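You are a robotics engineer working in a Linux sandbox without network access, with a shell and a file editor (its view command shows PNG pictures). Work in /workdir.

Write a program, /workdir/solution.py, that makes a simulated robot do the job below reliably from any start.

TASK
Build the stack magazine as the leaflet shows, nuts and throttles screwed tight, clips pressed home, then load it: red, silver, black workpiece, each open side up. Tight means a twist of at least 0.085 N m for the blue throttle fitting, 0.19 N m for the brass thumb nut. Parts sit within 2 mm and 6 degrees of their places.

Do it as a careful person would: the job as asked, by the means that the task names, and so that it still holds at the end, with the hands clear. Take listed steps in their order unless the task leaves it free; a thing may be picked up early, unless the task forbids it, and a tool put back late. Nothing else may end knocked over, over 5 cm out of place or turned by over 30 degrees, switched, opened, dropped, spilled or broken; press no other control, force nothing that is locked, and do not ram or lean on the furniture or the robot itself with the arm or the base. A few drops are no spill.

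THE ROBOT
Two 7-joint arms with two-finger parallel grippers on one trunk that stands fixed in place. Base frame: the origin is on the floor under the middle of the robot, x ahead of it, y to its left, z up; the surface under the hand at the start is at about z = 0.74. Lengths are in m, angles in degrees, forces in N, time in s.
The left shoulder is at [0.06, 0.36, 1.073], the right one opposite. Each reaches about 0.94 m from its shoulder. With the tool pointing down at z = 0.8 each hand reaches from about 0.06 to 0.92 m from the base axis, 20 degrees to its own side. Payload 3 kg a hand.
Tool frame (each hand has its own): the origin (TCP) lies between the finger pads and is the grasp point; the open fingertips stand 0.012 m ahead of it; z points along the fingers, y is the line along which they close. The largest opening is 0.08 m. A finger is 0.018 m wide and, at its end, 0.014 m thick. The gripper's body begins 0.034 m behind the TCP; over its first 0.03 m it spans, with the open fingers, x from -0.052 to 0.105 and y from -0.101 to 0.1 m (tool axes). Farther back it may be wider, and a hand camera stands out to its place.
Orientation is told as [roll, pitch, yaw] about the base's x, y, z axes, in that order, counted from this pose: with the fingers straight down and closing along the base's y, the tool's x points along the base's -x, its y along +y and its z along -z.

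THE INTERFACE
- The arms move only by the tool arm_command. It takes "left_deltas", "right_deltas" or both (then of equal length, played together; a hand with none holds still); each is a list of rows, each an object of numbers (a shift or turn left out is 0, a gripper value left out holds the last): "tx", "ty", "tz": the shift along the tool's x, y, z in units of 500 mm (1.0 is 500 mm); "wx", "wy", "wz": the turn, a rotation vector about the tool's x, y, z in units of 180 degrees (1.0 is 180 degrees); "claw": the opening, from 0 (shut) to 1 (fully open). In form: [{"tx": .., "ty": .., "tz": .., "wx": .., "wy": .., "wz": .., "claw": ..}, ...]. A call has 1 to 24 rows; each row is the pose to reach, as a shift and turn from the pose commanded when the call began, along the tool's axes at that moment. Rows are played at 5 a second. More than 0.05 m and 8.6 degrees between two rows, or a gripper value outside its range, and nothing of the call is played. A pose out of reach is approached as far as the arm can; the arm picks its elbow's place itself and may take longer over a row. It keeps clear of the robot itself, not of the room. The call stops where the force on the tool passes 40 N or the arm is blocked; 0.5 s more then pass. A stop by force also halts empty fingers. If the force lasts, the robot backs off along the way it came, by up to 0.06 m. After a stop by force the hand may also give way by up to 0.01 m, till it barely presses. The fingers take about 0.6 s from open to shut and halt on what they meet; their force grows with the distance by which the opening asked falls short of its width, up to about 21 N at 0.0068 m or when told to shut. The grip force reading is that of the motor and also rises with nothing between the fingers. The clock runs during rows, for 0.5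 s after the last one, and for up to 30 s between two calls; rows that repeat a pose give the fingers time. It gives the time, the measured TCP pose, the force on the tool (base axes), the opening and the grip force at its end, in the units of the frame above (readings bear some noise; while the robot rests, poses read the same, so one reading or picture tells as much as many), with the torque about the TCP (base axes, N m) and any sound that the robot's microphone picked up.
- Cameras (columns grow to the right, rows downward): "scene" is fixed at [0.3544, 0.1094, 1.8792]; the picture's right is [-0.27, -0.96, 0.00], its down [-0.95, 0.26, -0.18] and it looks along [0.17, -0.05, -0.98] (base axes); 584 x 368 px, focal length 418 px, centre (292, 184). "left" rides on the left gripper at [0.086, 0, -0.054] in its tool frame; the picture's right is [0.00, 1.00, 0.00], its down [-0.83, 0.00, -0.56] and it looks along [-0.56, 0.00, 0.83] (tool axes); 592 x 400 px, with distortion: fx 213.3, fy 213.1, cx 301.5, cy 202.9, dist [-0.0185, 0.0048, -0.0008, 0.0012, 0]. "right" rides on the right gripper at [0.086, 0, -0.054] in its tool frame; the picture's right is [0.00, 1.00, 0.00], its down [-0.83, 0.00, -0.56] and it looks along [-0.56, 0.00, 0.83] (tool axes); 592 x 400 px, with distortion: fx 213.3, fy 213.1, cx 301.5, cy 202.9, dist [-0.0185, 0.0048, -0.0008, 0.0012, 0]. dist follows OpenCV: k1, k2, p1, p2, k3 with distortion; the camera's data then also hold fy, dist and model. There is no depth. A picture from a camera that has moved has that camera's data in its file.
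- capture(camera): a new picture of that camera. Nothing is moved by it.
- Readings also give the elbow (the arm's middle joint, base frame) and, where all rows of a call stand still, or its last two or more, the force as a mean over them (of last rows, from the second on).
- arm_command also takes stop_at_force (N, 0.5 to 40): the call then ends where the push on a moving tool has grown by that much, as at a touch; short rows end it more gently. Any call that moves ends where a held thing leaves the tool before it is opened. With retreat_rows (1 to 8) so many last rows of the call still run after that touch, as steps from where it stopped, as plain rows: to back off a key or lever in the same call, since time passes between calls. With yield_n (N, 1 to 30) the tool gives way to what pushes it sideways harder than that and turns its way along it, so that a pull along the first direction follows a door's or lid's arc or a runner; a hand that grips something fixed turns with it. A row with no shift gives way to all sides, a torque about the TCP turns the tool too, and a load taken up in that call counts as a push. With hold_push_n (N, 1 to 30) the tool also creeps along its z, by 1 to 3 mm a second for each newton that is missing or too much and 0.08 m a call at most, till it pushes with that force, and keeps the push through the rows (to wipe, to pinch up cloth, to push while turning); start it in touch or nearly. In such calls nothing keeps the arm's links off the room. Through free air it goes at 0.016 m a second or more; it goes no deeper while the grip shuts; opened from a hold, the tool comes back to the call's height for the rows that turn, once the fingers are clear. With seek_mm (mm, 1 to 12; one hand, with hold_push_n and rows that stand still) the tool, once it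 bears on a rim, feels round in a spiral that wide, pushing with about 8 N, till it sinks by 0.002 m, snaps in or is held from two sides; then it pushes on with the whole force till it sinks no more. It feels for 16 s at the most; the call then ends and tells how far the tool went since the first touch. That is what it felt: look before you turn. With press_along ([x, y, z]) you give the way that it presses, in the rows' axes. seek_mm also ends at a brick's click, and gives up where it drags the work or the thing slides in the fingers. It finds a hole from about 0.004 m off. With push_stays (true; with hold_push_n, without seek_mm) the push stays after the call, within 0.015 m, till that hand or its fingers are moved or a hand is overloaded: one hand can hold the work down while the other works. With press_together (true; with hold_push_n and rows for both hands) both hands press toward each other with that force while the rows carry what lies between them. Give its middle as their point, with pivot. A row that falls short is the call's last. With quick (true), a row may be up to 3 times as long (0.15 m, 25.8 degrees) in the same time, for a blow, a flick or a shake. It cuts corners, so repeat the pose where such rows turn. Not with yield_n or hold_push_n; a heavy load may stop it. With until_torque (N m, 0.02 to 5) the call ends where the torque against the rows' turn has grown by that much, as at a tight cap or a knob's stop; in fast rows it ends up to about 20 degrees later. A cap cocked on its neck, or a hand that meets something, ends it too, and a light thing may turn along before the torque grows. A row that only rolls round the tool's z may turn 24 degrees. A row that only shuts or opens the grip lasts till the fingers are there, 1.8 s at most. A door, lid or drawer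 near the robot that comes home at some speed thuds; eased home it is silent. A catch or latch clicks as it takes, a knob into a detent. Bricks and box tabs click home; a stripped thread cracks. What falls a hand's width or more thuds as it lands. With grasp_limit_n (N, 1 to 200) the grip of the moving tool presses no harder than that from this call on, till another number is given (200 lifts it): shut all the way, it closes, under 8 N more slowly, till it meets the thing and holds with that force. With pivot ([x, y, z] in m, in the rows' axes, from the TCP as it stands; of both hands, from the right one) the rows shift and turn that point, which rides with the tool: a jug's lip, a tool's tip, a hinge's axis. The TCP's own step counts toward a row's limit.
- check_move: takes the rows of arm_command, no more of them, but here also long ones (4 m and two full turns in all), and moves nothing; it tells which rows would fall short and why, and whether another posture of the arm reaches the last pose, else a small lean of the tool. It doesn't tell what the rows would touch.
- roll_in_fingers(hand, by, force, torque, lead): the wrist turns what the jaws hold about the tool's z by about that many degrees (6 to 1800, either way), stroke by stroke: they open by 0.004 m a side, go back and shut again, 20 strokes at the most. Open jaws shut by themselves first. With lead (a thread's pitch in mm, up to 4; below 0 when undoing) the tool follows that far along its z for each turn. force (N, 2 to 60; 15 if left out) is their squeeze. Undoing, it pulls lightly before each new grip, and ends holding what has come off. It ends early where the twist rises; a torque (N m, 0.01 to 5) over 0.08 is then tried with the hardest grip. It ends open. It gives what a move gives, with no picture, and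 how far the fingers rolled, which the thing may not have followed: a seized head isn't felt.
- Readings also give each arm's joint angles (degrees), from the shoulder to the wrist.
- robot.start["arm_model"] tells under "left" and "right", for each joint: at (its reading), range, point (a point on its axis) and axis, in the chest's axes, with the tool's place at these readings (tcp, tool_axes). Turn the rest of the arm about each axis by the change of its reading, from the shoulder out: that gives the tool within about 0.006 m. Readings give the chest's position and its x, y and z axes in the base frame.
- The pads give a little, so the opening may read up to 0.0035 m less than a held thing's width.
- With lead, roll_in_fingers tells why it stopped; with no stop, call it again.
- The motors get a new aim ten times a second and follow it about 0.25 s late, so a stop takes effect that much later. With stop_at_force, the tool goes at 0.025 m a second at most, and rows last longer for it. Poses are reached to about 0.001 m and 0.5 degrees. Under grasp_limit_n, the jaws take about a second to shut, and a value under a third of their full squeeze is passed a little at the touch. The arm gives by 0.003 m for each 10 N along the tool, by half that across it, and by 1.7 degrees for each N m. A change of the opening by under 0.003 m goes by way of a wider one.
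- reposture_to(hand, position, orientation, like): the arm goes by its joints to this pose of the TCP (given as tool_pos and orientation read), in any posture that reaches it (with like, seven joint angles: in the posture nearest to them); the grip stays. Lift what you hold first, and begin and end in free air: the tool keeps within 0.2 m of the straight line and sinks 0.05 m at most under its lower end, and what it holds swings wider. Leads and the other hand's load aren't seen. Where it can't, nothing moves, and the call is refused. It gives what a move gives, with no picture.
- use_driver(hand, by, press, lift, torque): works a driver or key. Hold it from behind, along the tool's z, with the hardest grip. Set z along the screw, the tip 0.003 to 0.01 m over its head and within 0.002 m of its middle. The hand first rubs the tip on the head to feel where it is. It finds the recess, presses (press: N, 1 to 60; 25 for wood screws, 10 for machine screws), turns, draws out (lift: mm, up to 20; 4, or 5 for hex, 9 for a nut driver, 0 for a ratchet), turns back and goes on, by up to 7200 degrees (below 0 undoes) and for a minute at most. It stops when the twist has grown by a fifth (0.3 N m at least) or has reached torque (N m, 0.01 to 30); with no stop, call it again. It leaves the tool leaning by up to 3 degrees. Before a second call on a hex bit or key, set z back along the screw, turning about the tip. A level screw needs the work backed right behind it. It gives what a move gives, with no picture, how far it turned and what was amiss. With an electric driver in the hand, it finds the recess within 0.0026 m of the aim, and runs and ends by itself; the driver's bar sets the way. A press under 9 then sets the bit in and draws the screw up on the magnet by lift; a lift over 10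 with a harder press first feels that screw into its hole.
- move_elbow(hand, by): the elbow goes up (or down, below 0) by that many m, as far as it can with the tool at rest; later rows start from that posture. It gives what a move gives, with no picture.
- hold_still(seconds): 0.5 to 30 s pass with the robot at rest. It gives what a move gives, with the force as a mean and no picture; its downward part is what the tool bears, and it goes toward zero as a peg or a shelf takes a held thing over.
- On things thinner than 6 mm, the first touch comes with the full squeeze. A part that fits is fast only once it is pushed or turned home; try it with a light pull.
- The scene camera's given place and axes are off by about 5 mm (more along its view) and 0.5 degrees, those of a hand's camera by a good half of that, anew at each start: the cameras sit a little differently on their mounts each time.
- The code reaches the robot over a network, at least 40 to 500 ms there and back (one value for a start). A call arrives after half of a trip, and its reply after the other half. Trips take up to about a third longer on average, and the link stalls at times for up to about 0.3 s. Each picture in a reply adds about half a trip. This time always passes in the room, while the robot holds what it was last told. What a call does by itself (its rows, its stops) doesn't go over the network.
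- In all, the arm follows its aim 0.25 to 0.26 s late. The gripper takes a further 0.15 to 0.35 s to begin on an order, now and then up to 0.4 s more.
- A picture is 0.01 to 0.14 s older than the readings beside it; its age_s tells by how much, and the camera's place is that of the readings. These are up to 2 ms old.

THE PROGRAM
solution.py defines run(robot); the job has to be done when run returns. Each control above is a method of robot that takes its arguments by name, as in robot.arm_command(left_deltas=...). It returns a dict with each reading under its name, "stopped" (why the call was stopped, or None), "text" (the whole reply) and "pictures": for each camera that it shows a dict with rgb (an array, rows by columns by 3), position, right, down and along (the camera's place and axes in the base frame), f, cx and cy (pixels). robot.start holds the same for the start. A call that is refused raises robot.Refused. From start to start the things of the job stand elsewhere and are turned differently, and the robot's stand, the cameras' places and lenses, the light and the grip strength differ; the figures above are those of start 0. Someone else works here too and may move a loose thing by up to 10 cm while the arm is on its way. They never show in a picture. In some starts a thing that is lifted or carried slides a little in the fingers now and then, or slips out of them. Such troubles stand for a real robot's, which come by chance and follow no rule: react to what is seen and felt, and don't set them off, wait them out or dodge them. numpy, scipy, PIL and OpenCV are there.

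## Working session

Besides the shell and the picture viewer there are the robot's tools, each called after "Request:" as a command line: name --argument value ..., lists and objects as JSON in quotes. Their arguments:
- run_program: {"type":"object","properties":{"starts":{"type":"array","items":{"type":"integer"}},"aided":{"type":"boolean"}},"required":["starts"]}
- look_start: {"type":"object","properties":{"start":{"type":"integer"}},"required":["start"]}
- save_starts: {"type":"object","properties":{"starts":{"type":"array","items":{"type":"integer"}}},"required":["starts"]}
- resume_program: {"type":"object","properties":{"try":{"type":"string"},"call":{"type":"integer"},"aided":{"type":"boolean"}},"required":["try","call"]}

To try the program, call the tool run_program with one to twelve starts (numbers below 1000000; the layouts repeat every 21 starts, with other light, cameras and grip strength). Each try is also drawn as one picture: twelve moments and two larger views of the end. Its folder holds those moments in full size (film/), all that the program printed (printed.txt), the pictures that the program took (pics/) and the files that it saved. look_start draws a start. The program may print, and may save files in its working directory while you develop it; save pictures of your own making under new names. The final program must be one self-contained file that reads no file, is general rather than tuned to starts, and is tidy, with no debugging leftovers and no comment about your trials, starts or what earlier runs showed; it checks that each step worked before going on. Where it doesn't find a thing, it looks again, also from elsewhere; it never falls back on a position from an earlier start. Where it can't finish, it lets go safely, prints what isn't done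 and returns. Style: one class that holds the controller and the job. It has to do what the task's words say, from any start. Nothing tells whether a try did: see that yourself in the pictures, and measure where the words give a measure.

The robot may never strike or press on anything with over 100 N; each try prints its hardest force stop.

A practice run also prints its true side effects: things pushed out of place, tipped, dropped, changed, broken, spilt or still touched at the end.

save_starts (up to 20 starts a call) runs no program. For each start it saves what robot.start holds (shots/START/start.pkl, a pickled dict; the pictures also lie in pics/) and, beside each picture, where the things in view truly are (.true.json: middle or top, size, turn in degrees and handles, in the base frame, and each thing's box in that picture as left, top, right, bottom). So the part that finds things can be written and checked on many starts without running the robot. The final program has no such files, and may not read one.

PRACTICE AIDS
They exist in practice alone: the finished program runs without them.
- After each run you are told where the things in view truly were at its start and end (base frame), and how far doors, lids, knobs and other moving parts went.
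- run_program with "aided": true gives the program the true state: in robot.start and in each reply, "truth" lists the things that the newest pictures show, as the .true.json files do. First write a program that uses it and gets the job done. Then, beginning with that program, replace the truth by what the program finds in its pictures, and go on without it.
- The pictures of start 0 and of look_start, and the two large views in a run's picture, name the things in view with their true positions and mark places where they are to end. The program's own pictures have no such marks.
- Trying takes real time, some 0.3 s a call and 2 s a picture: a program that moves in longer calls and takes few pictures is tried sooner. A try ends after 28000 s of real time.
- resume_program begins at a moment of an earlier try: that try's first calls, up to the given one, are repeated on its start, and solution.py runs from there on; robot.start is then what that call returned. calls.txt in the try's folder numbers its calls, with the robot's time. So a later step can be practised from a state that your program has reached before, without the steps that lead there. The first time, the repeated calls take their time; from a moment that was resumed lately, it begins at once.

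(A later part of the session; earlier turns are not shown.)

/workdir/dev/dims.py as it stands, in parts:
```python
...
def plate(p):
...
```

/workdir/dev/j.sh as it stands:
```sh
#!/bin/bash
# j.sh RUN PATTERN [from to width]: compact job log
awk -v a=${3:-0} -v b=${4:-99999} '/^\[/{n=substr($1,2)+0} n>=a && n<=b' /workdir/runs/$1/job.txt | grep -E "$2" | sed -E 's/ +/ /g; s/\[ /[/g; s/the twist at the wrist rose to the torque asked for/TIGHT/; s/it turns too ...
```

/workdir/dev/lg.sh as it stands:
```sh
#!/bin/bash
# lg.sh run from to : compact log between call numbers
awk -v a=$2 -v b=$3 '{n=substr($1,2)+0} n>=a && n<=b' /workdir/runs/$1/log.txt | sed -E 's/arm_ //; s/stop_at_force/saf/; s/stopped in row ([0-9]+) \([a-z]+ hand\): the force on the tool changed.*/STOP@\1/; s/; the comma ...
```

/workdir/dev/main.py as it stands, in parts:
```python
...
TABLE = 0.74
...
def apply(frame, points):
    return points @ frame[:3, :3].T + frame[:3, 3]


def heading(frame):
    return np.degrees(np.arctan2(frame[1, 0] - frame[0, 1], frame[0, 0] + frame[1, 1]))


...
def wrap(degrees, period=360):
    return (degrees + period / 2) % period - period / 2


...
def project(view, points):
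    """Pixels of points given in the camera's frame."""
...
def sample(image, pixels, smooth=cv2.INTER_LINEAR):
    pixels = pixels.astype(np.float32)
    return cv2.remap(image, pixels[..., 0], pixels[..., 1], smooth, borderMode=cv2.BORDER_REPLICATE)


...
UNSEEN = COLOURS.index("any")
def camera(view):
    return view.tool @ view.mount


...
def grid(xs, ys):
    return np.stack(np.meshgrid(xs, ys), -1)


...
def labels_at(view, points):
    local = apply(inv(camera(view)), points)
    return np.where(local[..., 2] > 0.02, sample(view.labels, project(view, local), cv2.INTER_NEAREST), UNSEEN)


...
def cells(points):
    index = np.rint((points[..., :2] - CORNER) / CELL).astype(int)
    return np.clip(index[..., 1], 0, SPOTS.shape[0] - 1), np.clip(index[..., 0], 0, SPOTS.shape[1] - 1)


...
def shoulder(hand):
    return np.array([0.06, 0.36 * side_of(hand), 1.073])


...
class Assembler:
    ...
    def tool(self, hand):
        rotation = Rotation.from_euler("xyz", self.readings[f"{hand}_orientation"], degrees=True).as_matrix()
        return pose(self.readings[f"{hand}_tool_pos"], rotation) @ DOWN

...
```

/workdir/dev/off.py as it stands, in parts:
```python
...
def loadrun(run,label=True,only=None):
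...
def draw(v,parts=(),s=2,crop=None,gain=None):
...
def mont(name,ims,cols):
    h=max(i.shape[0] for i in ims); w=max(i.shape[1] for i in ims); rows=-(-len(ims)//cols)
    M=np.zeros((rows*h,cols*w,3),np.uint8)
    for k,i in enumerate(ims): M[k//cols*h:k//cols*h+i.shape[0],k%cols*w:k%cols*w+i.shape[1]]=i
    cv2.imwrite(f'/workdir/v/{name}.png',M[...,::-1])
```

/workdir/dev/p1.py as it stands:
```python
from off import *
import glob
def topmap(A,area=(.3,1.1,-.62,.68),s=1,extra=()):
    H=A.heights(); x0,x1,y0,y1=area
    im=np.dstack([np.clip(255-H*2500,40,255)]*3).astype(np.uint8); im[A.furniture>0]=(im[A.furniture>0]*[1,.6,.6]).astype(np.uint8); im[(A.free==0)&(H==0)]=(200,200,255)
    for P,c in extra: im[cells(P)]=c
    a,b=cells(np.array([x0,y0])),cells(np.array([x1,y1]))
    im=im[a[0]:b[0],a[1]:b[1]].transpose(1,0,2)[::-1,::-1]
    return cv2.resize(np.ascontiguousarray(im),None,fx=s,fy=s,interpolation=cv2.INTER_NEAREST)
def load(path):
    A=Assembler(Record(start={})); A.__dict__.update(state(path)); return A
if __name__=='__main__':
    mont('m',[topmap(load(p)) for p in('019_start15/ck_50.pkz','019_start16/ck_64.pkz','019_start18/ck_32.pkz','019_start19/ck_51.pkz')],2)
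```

View /workdir/v/m.png

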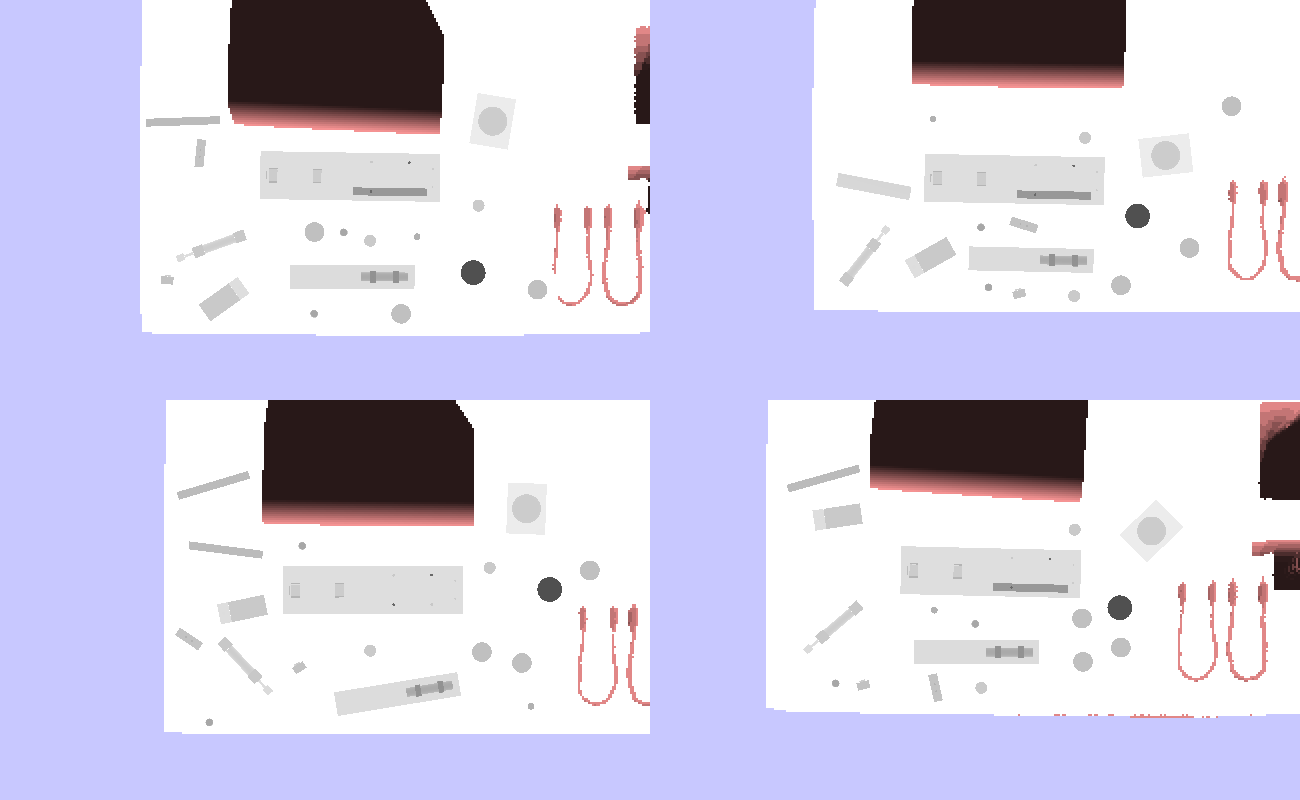

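```bash
cd /workdir/dev; for r in ../runs/01[2-9]*; do b=$(basename $r); [ -f $r/job.txt ] || continue; p=$(grep -c "\] *picked" $r/job.txt); echo "$b picks $p: $(grep -E 'slipped out' $r/job.txt | grep call | sed -E 's/ !! call the//; s/ slipped.*//' | tr '\n' ' ')"; done; echo; ./lg.sh 019_start16 38 40 200 | grep -v '##'; ./lg.sh 019_start10 39 41 200| grep -v '##'; grep -h "held " ../runs/01[7-9]*/job.txt | grep -v "thing" | awk '{gsub(/[\[\]]/," "); print}' | python -c "
import sys,re
for l in sys.stdin:
    v=[float(x) for x in l.split(' d ')[1].split()]
    if max(abs(v[0]),abs(v[2]))>1.8 or abs(v[4])>2: print(re.sub(' +',' ',l.strip()))
" | head -30
```

```text
017_start0 picks 14: 
017_start13 picks 18: [93] pusher 
017_start14 picks 3: [41] rail 
018_start0 picks 9: [230] nut [244] nut 
018_start10 picks 9: 
018_start13 picks 27: [143] rail 
018_start3 picks 10: [203] nut 
018_start4 picks 9: [169] bridge 
019_start10 picks 7: [41] rail 
019_start15 picks 1: 
019_start16 picks 1: [40] rail 
019_start17 picks 5: 
019_start18 picks 5: 
019_start19 picks 2: 

[38] 102s l 3 saf: 6 at [751.9 228.1 765.3] [-0.1 -19.9 -105.8] F [-0.6,0.5,-0.6] M [-0.04,0.02,0.01] gap 26.9 0.0 | q 
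[39] 103s l 1 gap: 0.0 at [751.9 228.1 765.3] [-0.1 -19.8 -105.8] F [0.6,-0.6,0.4] M [-0.07,0.05,0.0] gap 16.1 23.9 | q 
[40] 104s l 3 at [752.6 228.4 791. ] [-0.1 -19.8 -105.8] F [-0.1,0.2,0.0] M [0.01,0.01,-0.01] gap 0.0 0.0 | q 
[39] 103s l 1 gap: 0.0 at [590.4 341.2 762.1] [0. 0.2 -99.6] F [-0.1,0.0,-0.5] M [0.0,0.02,0.0] gap 15.9 43.2 | q 
[40] 104s l 3 at [590.5 340.8 787. ] [-0.1 0.1 -99.5] F [-0.2,0.8,-2.2] M [0.0,-0.01,-0.02] gap 15.9 43.1 | q 
[41] 108s l 15 at [611.9 122.7 842.1] [0.2 -0.1 -87.4] F [-0.3,-0.4,-0.2] M [0.03,0.02,0.05] gap 0.1 29.7 stopped in row 15 (left hand): the held thing left the toolTraceback (most recent call last):
  File "<string>", line 4, in <module>
    v=[float(x) for x in l.split(' d ')[1].split()]
                         ~~~~~~~~~~~~~~^^^
IndexError: list index out of range
```

```bash
cd /workdir/dev; ./lg.sh 018_start3 200 203 200 | grep -v '##'; ./lg.sh 018_start0 228 230 200 | grep -v '##'; ./j.sh 018_start0 'located|plan' 230 260 130; ./lg.sh 018_start0 242 244 200 | grep -v '##'; ./lg.sh 018_start4 167 169 200 | grep -v '##';  ./lg.sh 017_start13 91 93 200 | grep -v '##'; ./lg.sh 018_start13 141 143 200 | grep -v '##'; grep -h ' end ' ../runs/01[789]*/job.txt | tr '\n' ' '; grep -h 'strokes slip' ../runs/01[5-8]*/log.txt | grep -v '##' | sed -E 's/ +/ /g' | cut -c1-110
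```

```text
[200] 638s r 3 saf: 6 at [521.7 -194. 766.6] [-0.2 0.2 60. ] F [0.5,0.7,0.3] M [-0.01,0.0,0.0] gap 35.4 0.0 | q 
[201] 640s r 1 gap: 0.0 at [521.7 -194. 766.6] [-0.2 0.2 60. ] F [-0.1,-0.6,0.0] M [-0.01,-0.01,-0.02] gap 24.1 43.1 | q 
[202] 641s r 3 at [521.5 -193.8 791. ] [-0.2 0.2 60. ] F [-0.6,0.8,-0.2] M [0.0,0.02,-0.01] gap 24.1 43.2 | q 
[203] 644s r 19 at [592.3 -155.3 818.3] [-0.1 0.1 75.1] F [0.7,-0.1,0.4] M [-0.06,0.05,0.0] gap 0.0 29.4 heard: thud,thud stopped in row 8 (right hand): the held thing left the tool
[228] 972s r 1 gap: 0.0 at [605.8 10.9 764.4] [0.1 -0.3 150.3] F [1.0,0.2,0.2] M [0.02,-0.03,-0.01] gap 24.3 20.4 | q 
[229] 973s r 3 at [605.5 10.2 789.6] [0.1 -0.2 150.3] F [0.8,0.7,-1.5] M [0.03,0.04,0.01] gap 24.3 21.4 | q 
[230] 975s r 16 at [631.2 -16.8 832. ] [-0.1 -0.2 128.7] F [0.0,0.3,-0.3] M [0.01,-0.01,-0.02] gap 0.0 15.9 stopped in row 8 (right hand): the held thing left the tool
[236] !located nut [605.6 3.9 740. ] 0 ['[605.6 3.9 740. ] 0 m1.14 s0.88 c0.86', '[608.9 1.1 766.6] 90 tilt 161 m0.96 s0.31 c0.84'
[236] plan nut [605.6 3.9 740. ] 0 l lean 10 x 0 slant 0 cost 5
[250] !located nut [630. 47.3 761.1] -118 tilt 178 ['[630. 47.3 761.1] -118 tilt 178 m0.94 s0.71 c0.83', '[630.1 47.2 740. ] 0 m0.
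 plan = self.next_move(step)
[242] 1002s l 3 saf: 6 at [604.1 4.2 768.1] [0.1 -10.2 -30.1] F [0.2,0.3,0.8] M [0.03,0.01,-0.02] gap 35.3 0.0 | q 
[243] 1003s l 1 gap: 0.0 at [604.2 4.4 768. ] [0.1 -10.2 -30.1] F [0.5,-0.4,1.0] M [-0.02,0.0,-0.02] gap 23.5 21.7 | q 
[244] 1004s l 3 at [604.5 5.4 792.6] [0. -10.2 -30. ] F [-0.2,0.0,-0.1] M [-0.01,0.04,-0.02] gap 15.0 0.0 | q 
[167] 543s r 3 saf: 6 at [896.3 -380.2 763.4] [0.1 -20.1 9.3] F [0.1,0.7,-0.3] M [0.0,0.04,-0.01] gap 68.9 0.0 | q 
[168] 545s r 1 gap: 0.0 at [896.3 -380.2 763.4] [0.1 -20.1 9.3] F [-0.8,0.0,0.4] M [0.01,0.06,-0.04] gap 57.3 28.8 | q 
[169] 546s r 3 at [895.3 -380.3 789.2] [0.1 -20.1 9.3] F [-0.4,0.2,0.5] M [0.02,0.04,0.02] gap 48.8 0.0 | q 
[91] 194s l 3 saf: 6 at [479.3 370.4 759.8] [0.1 -0.1 49.5] F [-0.4,0.1,-0.1] M [0.01,0.0,-0.01] gap 51.5 0.1 | q 
[92] 195s l 1 gap: 0.0 at [479.7 370.8 759.8] [0.1 -0.2 49.5] F [0.4,0.2,1.8] M [0.07,-0.01,-0.01] gap 40.4 40.2 | q 
[93] 196s l 3 at [480.8 370.7 784.7] [0.1 0.1 49.5] F [-0.3,0.7,-0.6] M [-0.01,0.04,0.02] gap 30.4 0.1 | q 
[141] 571s l 1 gap: 0.0 at [884.6 379.6 764.6] [0.1 -20. 15.5] F [-0.6,0.7,0.4] M [-0.01,0.15,0.05] gap 15.8 40.5 | q 
[142] 572s l 3 at [883.7 380.3 791. ] [0. -20. 15.5] F [-1.1,0.6,-0.8] M [-0.01,-0.02,-0.04] gap 16.5 0.0 | q 
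[143] 573s l 24 at [883.5 379.7 792. ] [0. -20. 15.5] F [0.3,-0.3,0.5] M [0.05,0.05,0.02] gap 0.0 30.4 stopped in row 2 (left hand): the held thing left the tool
[369] end 12 sim 2788.9 real 2829 [420] end 18 sim 2220.6 real 2297 [512] end 1 sim 898.3 real 673 [250] end 7 sim 1012.8 real 915 [369]   !reach ['far as the arm can: row 5 (row 5: joint 7 at its end (1 is at the shoulder); short by 0.005 m and 5.0 degrees)'] [371]   !reach ['far as the arm can: row 3 (row 3: joint 7 at its end (1 is at the shoulder); short by 0.009 m and 4.0 degrees)'] [481] end 8 sim 4973.9 real 4440 [466] end 4 sim 1024.3 real 830 [410] end 6 sim 2509.2 real 2293 [366] end 8 sim 2324.3 real 2126 [404] end 1 sim 856.1 real 1496 [50] end 1 sim 119.5 real 190 [64] end 1 sim 147.5 real 205 [121]   !reach ['far as the arm can: row 13 (row 13: joint 7 at its end (1 is at the shoulder); short by 0.0 m and 4.0 degrees)'] [122]   !reach ['s far as the arm can: row 1 (row 1: joint 7 at its end (1 is at the shoulder); short by 0.0 m and 6.0 degrees)'] [296] end 3 sim 797.9 real 909 [169]   !reach ['far as the arm can: row 14 (row 14: joint 7 at its end (1 is at the shoulder); short by 0.0 m and 4.0 degrees)'] [170]   !reach ['s far as the arm can: row 1 (row 1: joint 7 at its end (1 is at the shoulder); short by 0.0 m and 6.0 degrees)'] [172]   !reach ['s far as the arm can: row 4 (row 4: joint 7 at its end (1 is at the shoulder); short by 0.0 m and 5.0 degrees)'] [174]   !reach [' far as the arm can: row 1 (row 1: joint 7 at its end (1 is at the shoulder); short by 0.0 m and 12.0 degrees)'] [180]   !reach ['s far as the arm can: row 1 (row 1: joint 7 at its end (1 is at the shoulder); short by 0.0 m and 6.0 degrees)'] [182]   !reach [' far as the arm can: row 1 (row 1: joint 7 at its end (1 is at the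 shoulder); short by 0.0 m and 12.0 degrees)'] [188]   !reach ['s far as the arm can: row 1 (row 1: joint 7 at its end (1 is at the shoulder); short by 0.0 m and 6.0 degrees)'] [190]   !reach [' far as the arm can: row 1 (row 1: joint 7 at its end (1 is at the shoulder); short by 0.0 m and 12.0 degrees)'] [196]   !reach ['s far as the arm can: row 1 (row 1: joint 7 at its end (1 is at the shoulder); short by 0.0 m and 6.0 degrees)'] [198]   !reach [' far as the arm can: row 1 (row 1: joint 7 at its end (1 is at the shoulder); short by 0.0 m and 12.0 degrees)'] [204]   !reach ['s far as the arm can: row 1 (row 1: joint 7 at its end (1 is at the shoulder); short by 0.0 m and 6.0 degrees)'] [206]   !reach [' far as the arm can: row 1 (row 1: joint 7 at its end (1 is at the shoulder); short by 0.0 m and 12.0 degrees)'] [212]   !reach ['s far as the arm can: row 1 (row 1: joint 7 at its end (1 is at the shoulder); short by 0.0 m and 6.0 degrees)'] [214]   !reach [' far as the arm can: row 1 (row 1: joint 7 at its end (1 is at the shoulder); short by 0.0 m and 12.0 degrees)'] [220]   !reach ['s far as the arm can: row 1 (row 1: joint 7 at its end (1 is at the shoulder); short by 0.0 m and 6.0 degrees)'] [222]   !reach [' far as the arm can: row 1 (row 1: joint 7 at its end (1 is at the shoulder); short by 0.0 m and 12.0 degrees)'] [228]   !reach ['s far as the arm can: row 1 (row 1: joint 7 at its end (1 is at the shoulder); short by 0.0 m and 6.0 degrees)'] [230]   !reach [' far as the arm can: row 1 (row 1: joint 7 at its end (1 is at the shoulder); short by 0.0 m and 12.0 degrees)'] [236]   !reach ['far as the arm can: row 1 (row 1: joint 7 at its end (1 is at the shoulder); short by 0.001 m and 6.0 degrees)'] [238]   !reach [' far as the arm can: row 1 (row 1: joint 7 at its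 end (1 is at the shoulder); short by 0.0 m and 12.0 degrees)'] [244]   !reach ['s far as the arm can: row 1 (row 1: joint 7 at its end (1 is at the shoulder); short by 0.0 m and 6.0 degrees)'] [246]   !reach [' far as the arm can: row 1 (row 1: joint 7 at its end (1 is at the shoulder); short by 0.0 m and 12.0 degrees)'] [252]   !reach ['s far as the arm can: row 1 (row 1: joint 7 at its end (1 is at the shoulder); short by 0.0 m and 6.0 degrees)'] [253]   !reach ['s far as the arm can: row 1 (row 1: joint 7 at its end (1 is at the shoulder); short by 0.0 m and 6.0 degrees)'] [255]   !reach ['s far as the arm can: row 1 (row 1: joint 7 at its end (1 is at the shoulder); short by 0.0 m and 3.0 degrees)'] [261]   !reach ['s far as the arm can: row 1 (row 1: joint 7 at its end (1 is at the shoulder); short by 0.0 m and 6.0 degrees)'] [263]   !reach ['s far as the arm can: row 1 (row 1: joint 7 at its end (1 is at the shoulder); short by 0.0 m and 3.0 degrees)'] [269]   !reach ['s far as the arm can: row 1 (row 1: joint 7 at its end (1 is at the shoulder); short by 0.0 m and 5.0 degrees)'] [271]   !reach ['s far as the arm can: row 1 (row 1: joint 7 at its end (1 is at the shoulder); short by 0.0 m and 3.0 degrees)'] [277]   !reach ['s far as the arm can: row 1 (row 1: joint 7 at its end (1 is at the shoulder); short by 0.0 m and 6.0 degrees)'] [279]   !reach ['s far as the arm can: row 1 (row 1: joint 7 at its end (1 is at the shoulder); short by 0.0 m and 3.0 degrees)'] [285]   !reach ['far as the arm can: row 1 (row 1: joint 7 at its end (1 is at the shoulder); short by 0.001 m and 6.0 degrees)'] [287]   !reach ['s far as the arm can: row 1 (row 1: joint 7 at its end (1 is at the shoulder); short by 0.0 m and 3.0 degrees)'] [293]   !reach ['s far as the arm can: row 1 (row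 1: joint 7 at its end (1 is at the shoulder); short by 0.0 m and 6.0 degrees)'] [295]   !reach [' far as the arm can: row 1 (row 1: joint 7 at its end (1 is at the shoulder); short by 0.0 m and 12.0 degrees)'] [301]   !reach ['s far as the arm can: row 1 (row 1: joint 7 at its end (1 is at the shoulder); short by 0.0 m and 6.0 degrees)'] [303]   !reach ['s far as the arm can: row 1 (row 1: joint 7 at its end (1 is at the shoulder); short by 0.0 m and 3.0 degrees)'] [309]   !reach ['s far as the arm can: row 1 (row 1: joint 7 at its end (1 is at the shoulder); short by 0.0 m and 6.0 degrees)'] [311]   !reach ['s far as the arm can: row 1 (row 1: joint 7 at its end (1 is at the shoulder); short by 0.0 m and 3.0 degrees)'] [317]   !reach ['s far as the arm can: row 1 (row 1: joint 7 at its end (1 is at the shoulder); short by 0.0 m and 6.0 degrees)'] [338] end 3 sim 807.0 real 1372 [116] end 1 sim 243.9 real 264 [294] 1019s roll l 0 {'by': 1440, 'torque': 0.25, 'lead': 0.8} at [668.9 34.5 819.4] [ 0. -1. -65.8] F [0.0, -
[319] 1581s roll l 0 {'by': 1440, 'torque': 0.25, 'lead': 0.8} at [665.6 34.1 819.5] [ 0.1 0. -153.9] F [0.3, 
[332] 1872s roll l 0 {'by': 1440, 'torque': 0.25, 'lead': 0.8} at [664. 34.7 819.7] [ 0. 0.7 -154.6] F [-0.6, 
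[333] 1952s roll l 0 {'by': 1440, 'torque': 0.25, 'lead': 0.8} at [663.1 34.9 819.4] [ 0.8 0.1 -86.7] F [0.1, 
```

```bash
cd /workdir/dev; cat > p2.py <<'E'
from p1 import *
import glob
# collect one surveyed state per layout
S={}
for f in sorted(glob.glob('../runs/01[789]_start*/ck_32.pkz')):
    k=int(f.split('start')[1].split('/')[0]); S[k]=f[8:]
print(sorted(S))
for k in range(20):
    if k in S: A=load(S[k]); parts,H=A.parts,A.furniture
    elif os.path.exists(f'map{k}.pkl'): parts,H,_=pickle.load(open(f'map{k}.pkl','rb'))
    else: continue
    P=parts[0].frame; out=[]
    for u in(-.15,0,.15):
        xs=np.arange(.05,.4,.002); y=P[1,3]+u; h=H[cells(np.c_[P[0,3]+xs,np.full(len(xs),y)])]
        out.append(round(xs[np.argmax(h>0)]*1e3))
    rails=[p.frame for p in parts if getattr(p,'name',None)=='rail' or getattr(p,'kind',None)=='rail']
    def d(F):
        o=F[:2,3]-shoulder('left')[:2]; return f'{norm(o):.3f}/{abs(wrap(heading(F)-np.degrees(np.arctan2(o[1],o[0])),180)):.0f}'
    print(k,f'plate {P[0,3]:.3f} {heading(P):.0f} card at',out,[d(F) for F in rails])
E
python p2.py
```

```text
[0, 3, 4, 10, 13, 14, 15, 16, 17, 18, 19]
0 plate 0.700 -90 card at [160, 144, 132] ['0.680/90', '0.828/85']
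1 plate 0.670 -91 card at [158, 154, 150] ['0.824/7', '0.388/89']
2 plate 0.700 -90 card at [156, 148, 140] ['0.639/8', '0.885/31']
3 plate 0.788 -83 card at [152, 132, 112] ['0.610/4', '0.830/0']
4 plate 0.768 -90 card at [160, 128, 116] ['0.837/81', '0.728/70']
5 plate 0.707 -89 card at [136, 156, 50] ['0.635/2', '0.864/14']
6 plate 0.742 -83 card at [122, 130, 138] ['0.609/35', '0.753/81']
7 plate 0.500 -90 card at [164, 164, 172] ['0.488/79', '0.556/86']
8 plate 0.729 -89 card at [166, 182, 198] ['0.753/79', '0.579/66']
9 plate 0.701 -89 card at [160, 164, 50] ['0.797/22', '0.674/84']
10 plate 0.588 93 card at [132, 120, 108] ['0.530/83', '0.699/64']
11 plate 0.541 -93 card at [122, 122, 122] ['0.681/45', '0.539/68']
12 plate 0.747 -91 card at [188, 176, 164] ['0.829/2', '0.695/87']
13 plate 0.723 -85 card at [126, 146, 166] ['0.825/15', '0.627/2']
14 plate 0.714 -97 card at [134, 138, 142] ['0.660/78', '0.854/44']
15 plate 0.746 -91 card at [86, 94, 98] ['0.798/85', '0.664/85']
16 plate 0.740 -91 card at [184, 184, 188] ['0.704/85', '0.859/2']
17 plate 0.750 -90 card at [158, 154, 150] ['0.799/82', '0.635/10']
18 plate 0.719 -90 card at [130, 130, 134] ['0.875/66', '0.751/87']
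19 plate 0.756 -91 card at [140, 152, 160] ['0.585/18', '0.882/72']
```

```bash
cd /workdir/dev; ./lg.sh 019_start18 51 55 170 | grep -v '##'; ./lg.sh 019_start18 102 104 170 | grep -v '##'; ./lg.sh 019_start19 78 83 170 | grep -v '##'; ./j.sh 019_start18 plan 50 50;  grep -h "slant [1-9]" ../runs/01[78]*/job.txt | sed -E 's/ +/ /g' | cut -c1-100; python -c "import scipy,cv2,numpy,sys; print(scipy.__version__,cv2.__version__,numpy.__version__,sys.version)"
```

```text
[52] 142s l 3 saf: 10,gap: 27.0 at [920.2 276.7 797.9] [28.7 -17.8 -82.5] F [0.2,-0.3,-0.1] M [0.02,0.0,0.0] gap 27.1 0.1 | q 
[53] 144s l 5 saf: 6 at [920.8 276.3 787.5] [28.6 -17.8 -82.5] F [-0.4,0.6,0.3] M [-0.01,0.02,0.02] gap 27.1 0.0 STOP@4
[54] 145s l 1 gap: 27.0 at [921. 276.4 787.6] [28.7 -17.8 -82.5] F [0.1,-0.3,-0.4] M [0.01,0.02,0.0] gap 27.1 0.1 | q 
[55] 147s l 4 at [921.3 277. 846.8] [28.6 -17.8 -82.5] F [-0.1,0.7,0.3] M [-0.01,-0.01,-0.01] gap 27.1 0.0 | q 
[102] 246s l 3 saf: 6 at [929.7 276.9 769.5] [28.4 -17.6 -70.7] F [0.7,-0.3,0.8] M [-0.01,-0.02,0.03] gap 39.4 0.0 | q 
[103] 247s l 1 gap: 0.0 at [930.7 277. 774.4] [28.5 -17.9 -70.4] F [-1.1,-0.2,7.1] M [0.02,0.06,-0.07] gap 17.2 24.5 | q 
[104] 249s l 3 at [929.1 277.4 794.1] [28.2 -17.8 -70.2] F [-1.1,-0.2,-2.0] M [0.0,0.04,-0.02] gap 15.7 24.2 | q 
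[78] 174s l 3 saf: 10,gap: 55.0 at [933.8 374.8 802.8] [28.5 17.9 -98.5] F [0.8,-0.6,-0.6] M [0.01,0.01,-0.01] gap 55.5 0.0 | q 
[79] 176s l 5 saf: 6 at [934.4 374.8 780.2] [28.5 17.9 -98.5] F [0.8,0.6,0.2] M [-0.01,0.05,-0.02] gap 55.5 0.1 | q 
[80] 177s l 3 saf: 6 at [933.5 375.7 774.4] [28.3 17.5 -98.6] F [0.4,-0.9,1.2] M [0.0,0.01,0.03] gap 55.5 0.1 | q 
[81] 179s l 1 gap: 0.0 at [933.1 375.6 773.8] [28.2 17.5 -98.6] F [0.5,0.0,0.2] M [0.03,0.0,0.01] gap 0.1 25.0 | q 
[82] 180s l 1 gap: 55.0 at [933.2 375.5 773.9] [28.3 17.5 -98.6] F [1.0,0.5,0.2] M [0.01,0.01,-0.01] gap 54.7 0.1 | q 
[83] 182s l 5 at [932.7 375.6 832.9] [28.2 17.5 -98.6] F [0.2,-0.7,-0.2] M [-0.02,0.03,-0.02] gap 54.7 0.1 | q 
[50] plan rail [886.4 417.4 740. ] 89 l lean 0 x 0 slant 19 cost 34 -> [460. 160. 740.] 90
[132] plan rail [886.2 417.1 740. ] 89 l lean 0 x 0 slant 19 cost 34 -> [460. 160. 740.] 90
[130] plan rail [893.6 283.8 740. ] 94 l lean 0 x 0 slant 19 cost 37 -> [540. 200. 740.] 90
1.16.1 4.12.0 2.3.5 3.13.15 (main, Aug  5 2026, 12:25:43) [GCC 15.3.0]
```

```bash
cd /workdir/dev; cat > p3.py <<'E'
from p1 import *
D,V=loadrun('019_start15',label=False)
A=load('019_start15/ck_50.pkz')
print([(v.n,v.hand,np.round(v.tool[:3,3],2).tolist()) for v in V][12:])
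W=[v for v in V if v.n in (22,28,32,43)]
mont('m',[draw(v,[('plate',A.plate.frame)],s=1) for v in V[12:18]],3)
E
python p3.py; cat ../shots/15/*scene*.true.json 2>/dev/null | head -c 300; ls ../shots/15 ../shots/15/pics
```

```text
[(21, 'left', [0.73, 0.09, 0.88]), (23, 'left', [0.73, 0.08, 0.88]), (25, 'left', [0.73, 0.13, 0.88]), (28, 'right', [0.73, -0.13, 0.88]), (30, 'right', [0.73, -0.12, 0.88]), (32, 'right', [0.73, -0.17, 0.88]), (35, 'left', [0.72, 0.28, 0.82]), (43, 'left', [0.72, -0.1, 0.84]), (50, 'left', [0.72, -0.1, 0.84])]
../shots/15:
pics
start.pkl

../shots/15/pics:
000_left.json
000_left.png
000_left.true.json
000_right.json
000_right.png
000_right.true.json
000_scene.json
000_scene.png
000_scene.true.json
```

View /workdir/v/m.png

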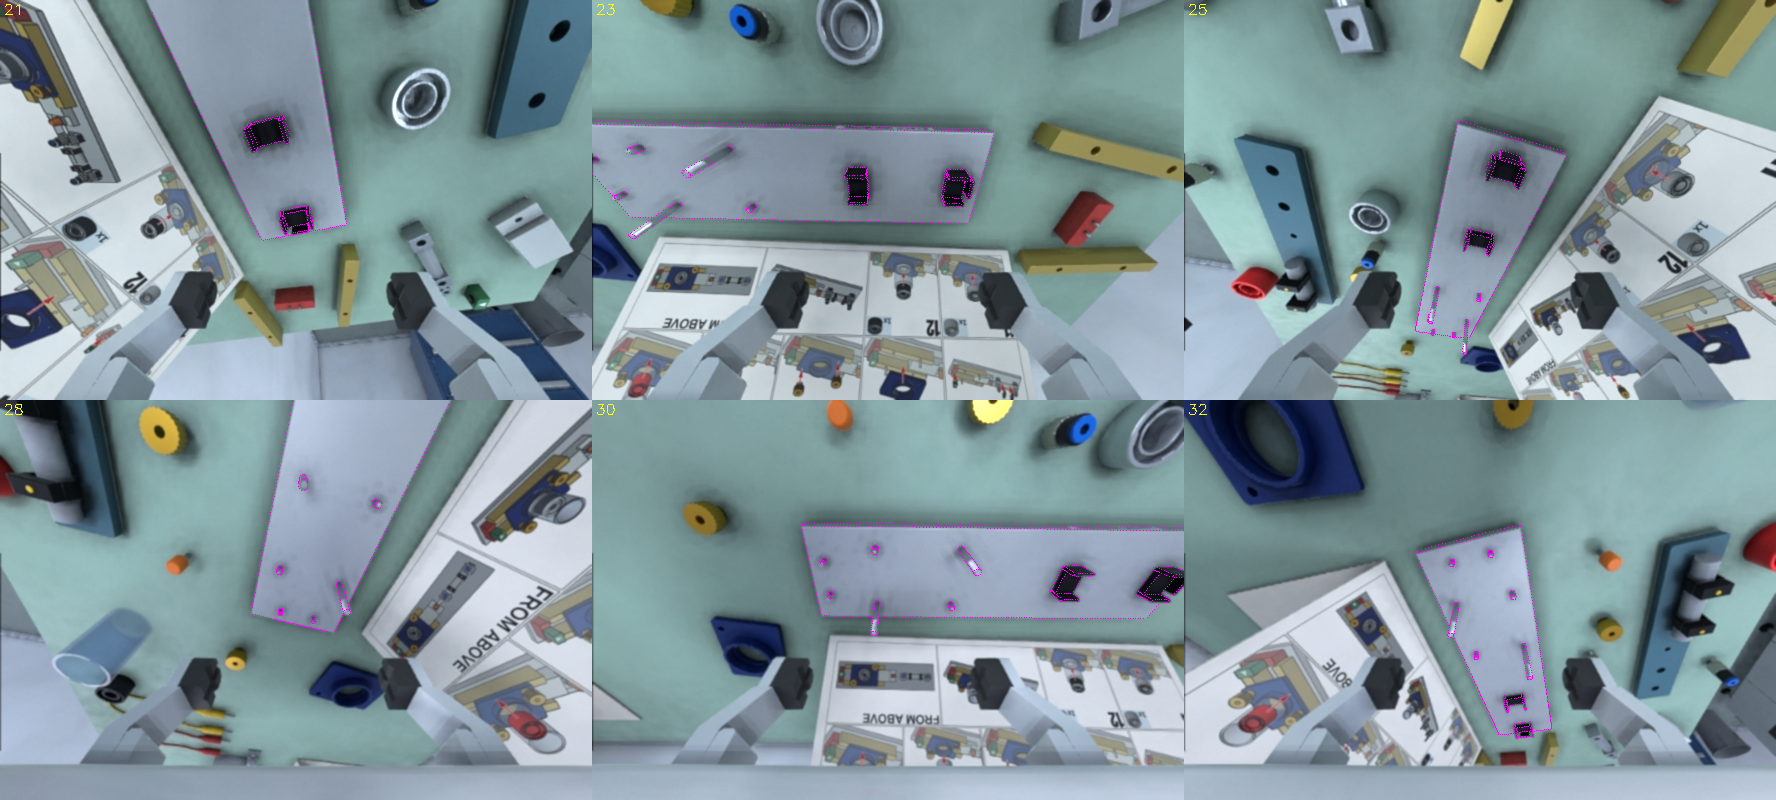

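```bash
cd /workdir/dev; cat > p4.py <<'E'
from p1 import *
from scipy.optimize import minimize
for run in ('019_start15','019_start19','018_start3'):
    D,V=loadrun(run); A=load(run+'/ck_32.pkz'); P=A.plate.frame; V=V[:18]
    xs=np.arange(.05,.4,.002); foot=lambda y: P[0,3]+xs[np.argmax(A.furniture[cells(np.c_[P[0,3]+xs,np.full(len(xs),y)])]>0)]
    y0=P[1,3]; g=grid(np.arange(-.13,.13,.002),np.arange(.01,.16,.002))
    def cost(p):
        x0,sl,el=p[0]/1e3,p[1]/100,np.radians(p[2])
        pts=np.dstack([x0+sl*g[...,0]+g[...,1]*np.cos(el),y0+g[...,0]-sl*g[...,1]*np.cos(el),TABLE+g[...,1]*np.sin(el)])
        I=[]
        for v in V:
            ok=labels_at(v,pts)!=UNSEEN
            if ok.mean()>.4:
                im=cv2.GaussianBlur(sample(v.image,project(v,apply(inv(camera(v)),pts))).mean(2),(0,0),1.2); im=im-cv2.GaussianBlur(im,(0,0),6); I.append((im,ok))
        s=[]
        for i in range(len(I)):
            for j in range(i):
                m=I[i][1]&I[j][1]
                if m.sum()>1500: s.append(np.corrcoef(I[i][0][m],I[j][0][m])[0,1])
        return -np.mean(s)
    sl=(foot(y0+.1)-foot(y0-.1))/.2
    b=min((minimize(cost,[foot(y0)*1e3,sl*100,e],method='Nelder-Mead',options=dict(maxfev=90,initial_simplex=np.array([foot(y0)*1e3,sl*100,e])+np.r_[np.zeros((1,3)),np.diag([6,2,4])])) for e in (52,62)),key=lambda r:r.fun)
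    print(run,'map foot',foot(y0),sl,'fit',b.x,b.fun)
E
OMP_NUM_THREADS=1 python p4.py
```

```text
019_start15 map foot 0.8401014517869341 0.06000000000000005 fit [832.46   4.68  60.16] -0.9791893649969172
019_start19 map foot 0.9075298432372372 0.06000000000000005 fit [899.83   6.61  60.  ] -0.9793610141586686
018_start3 map foot 0.9200528003929669 -0.1200000000000001 fit [913.26 -12.08  60.48] -0.9775688806822653
```

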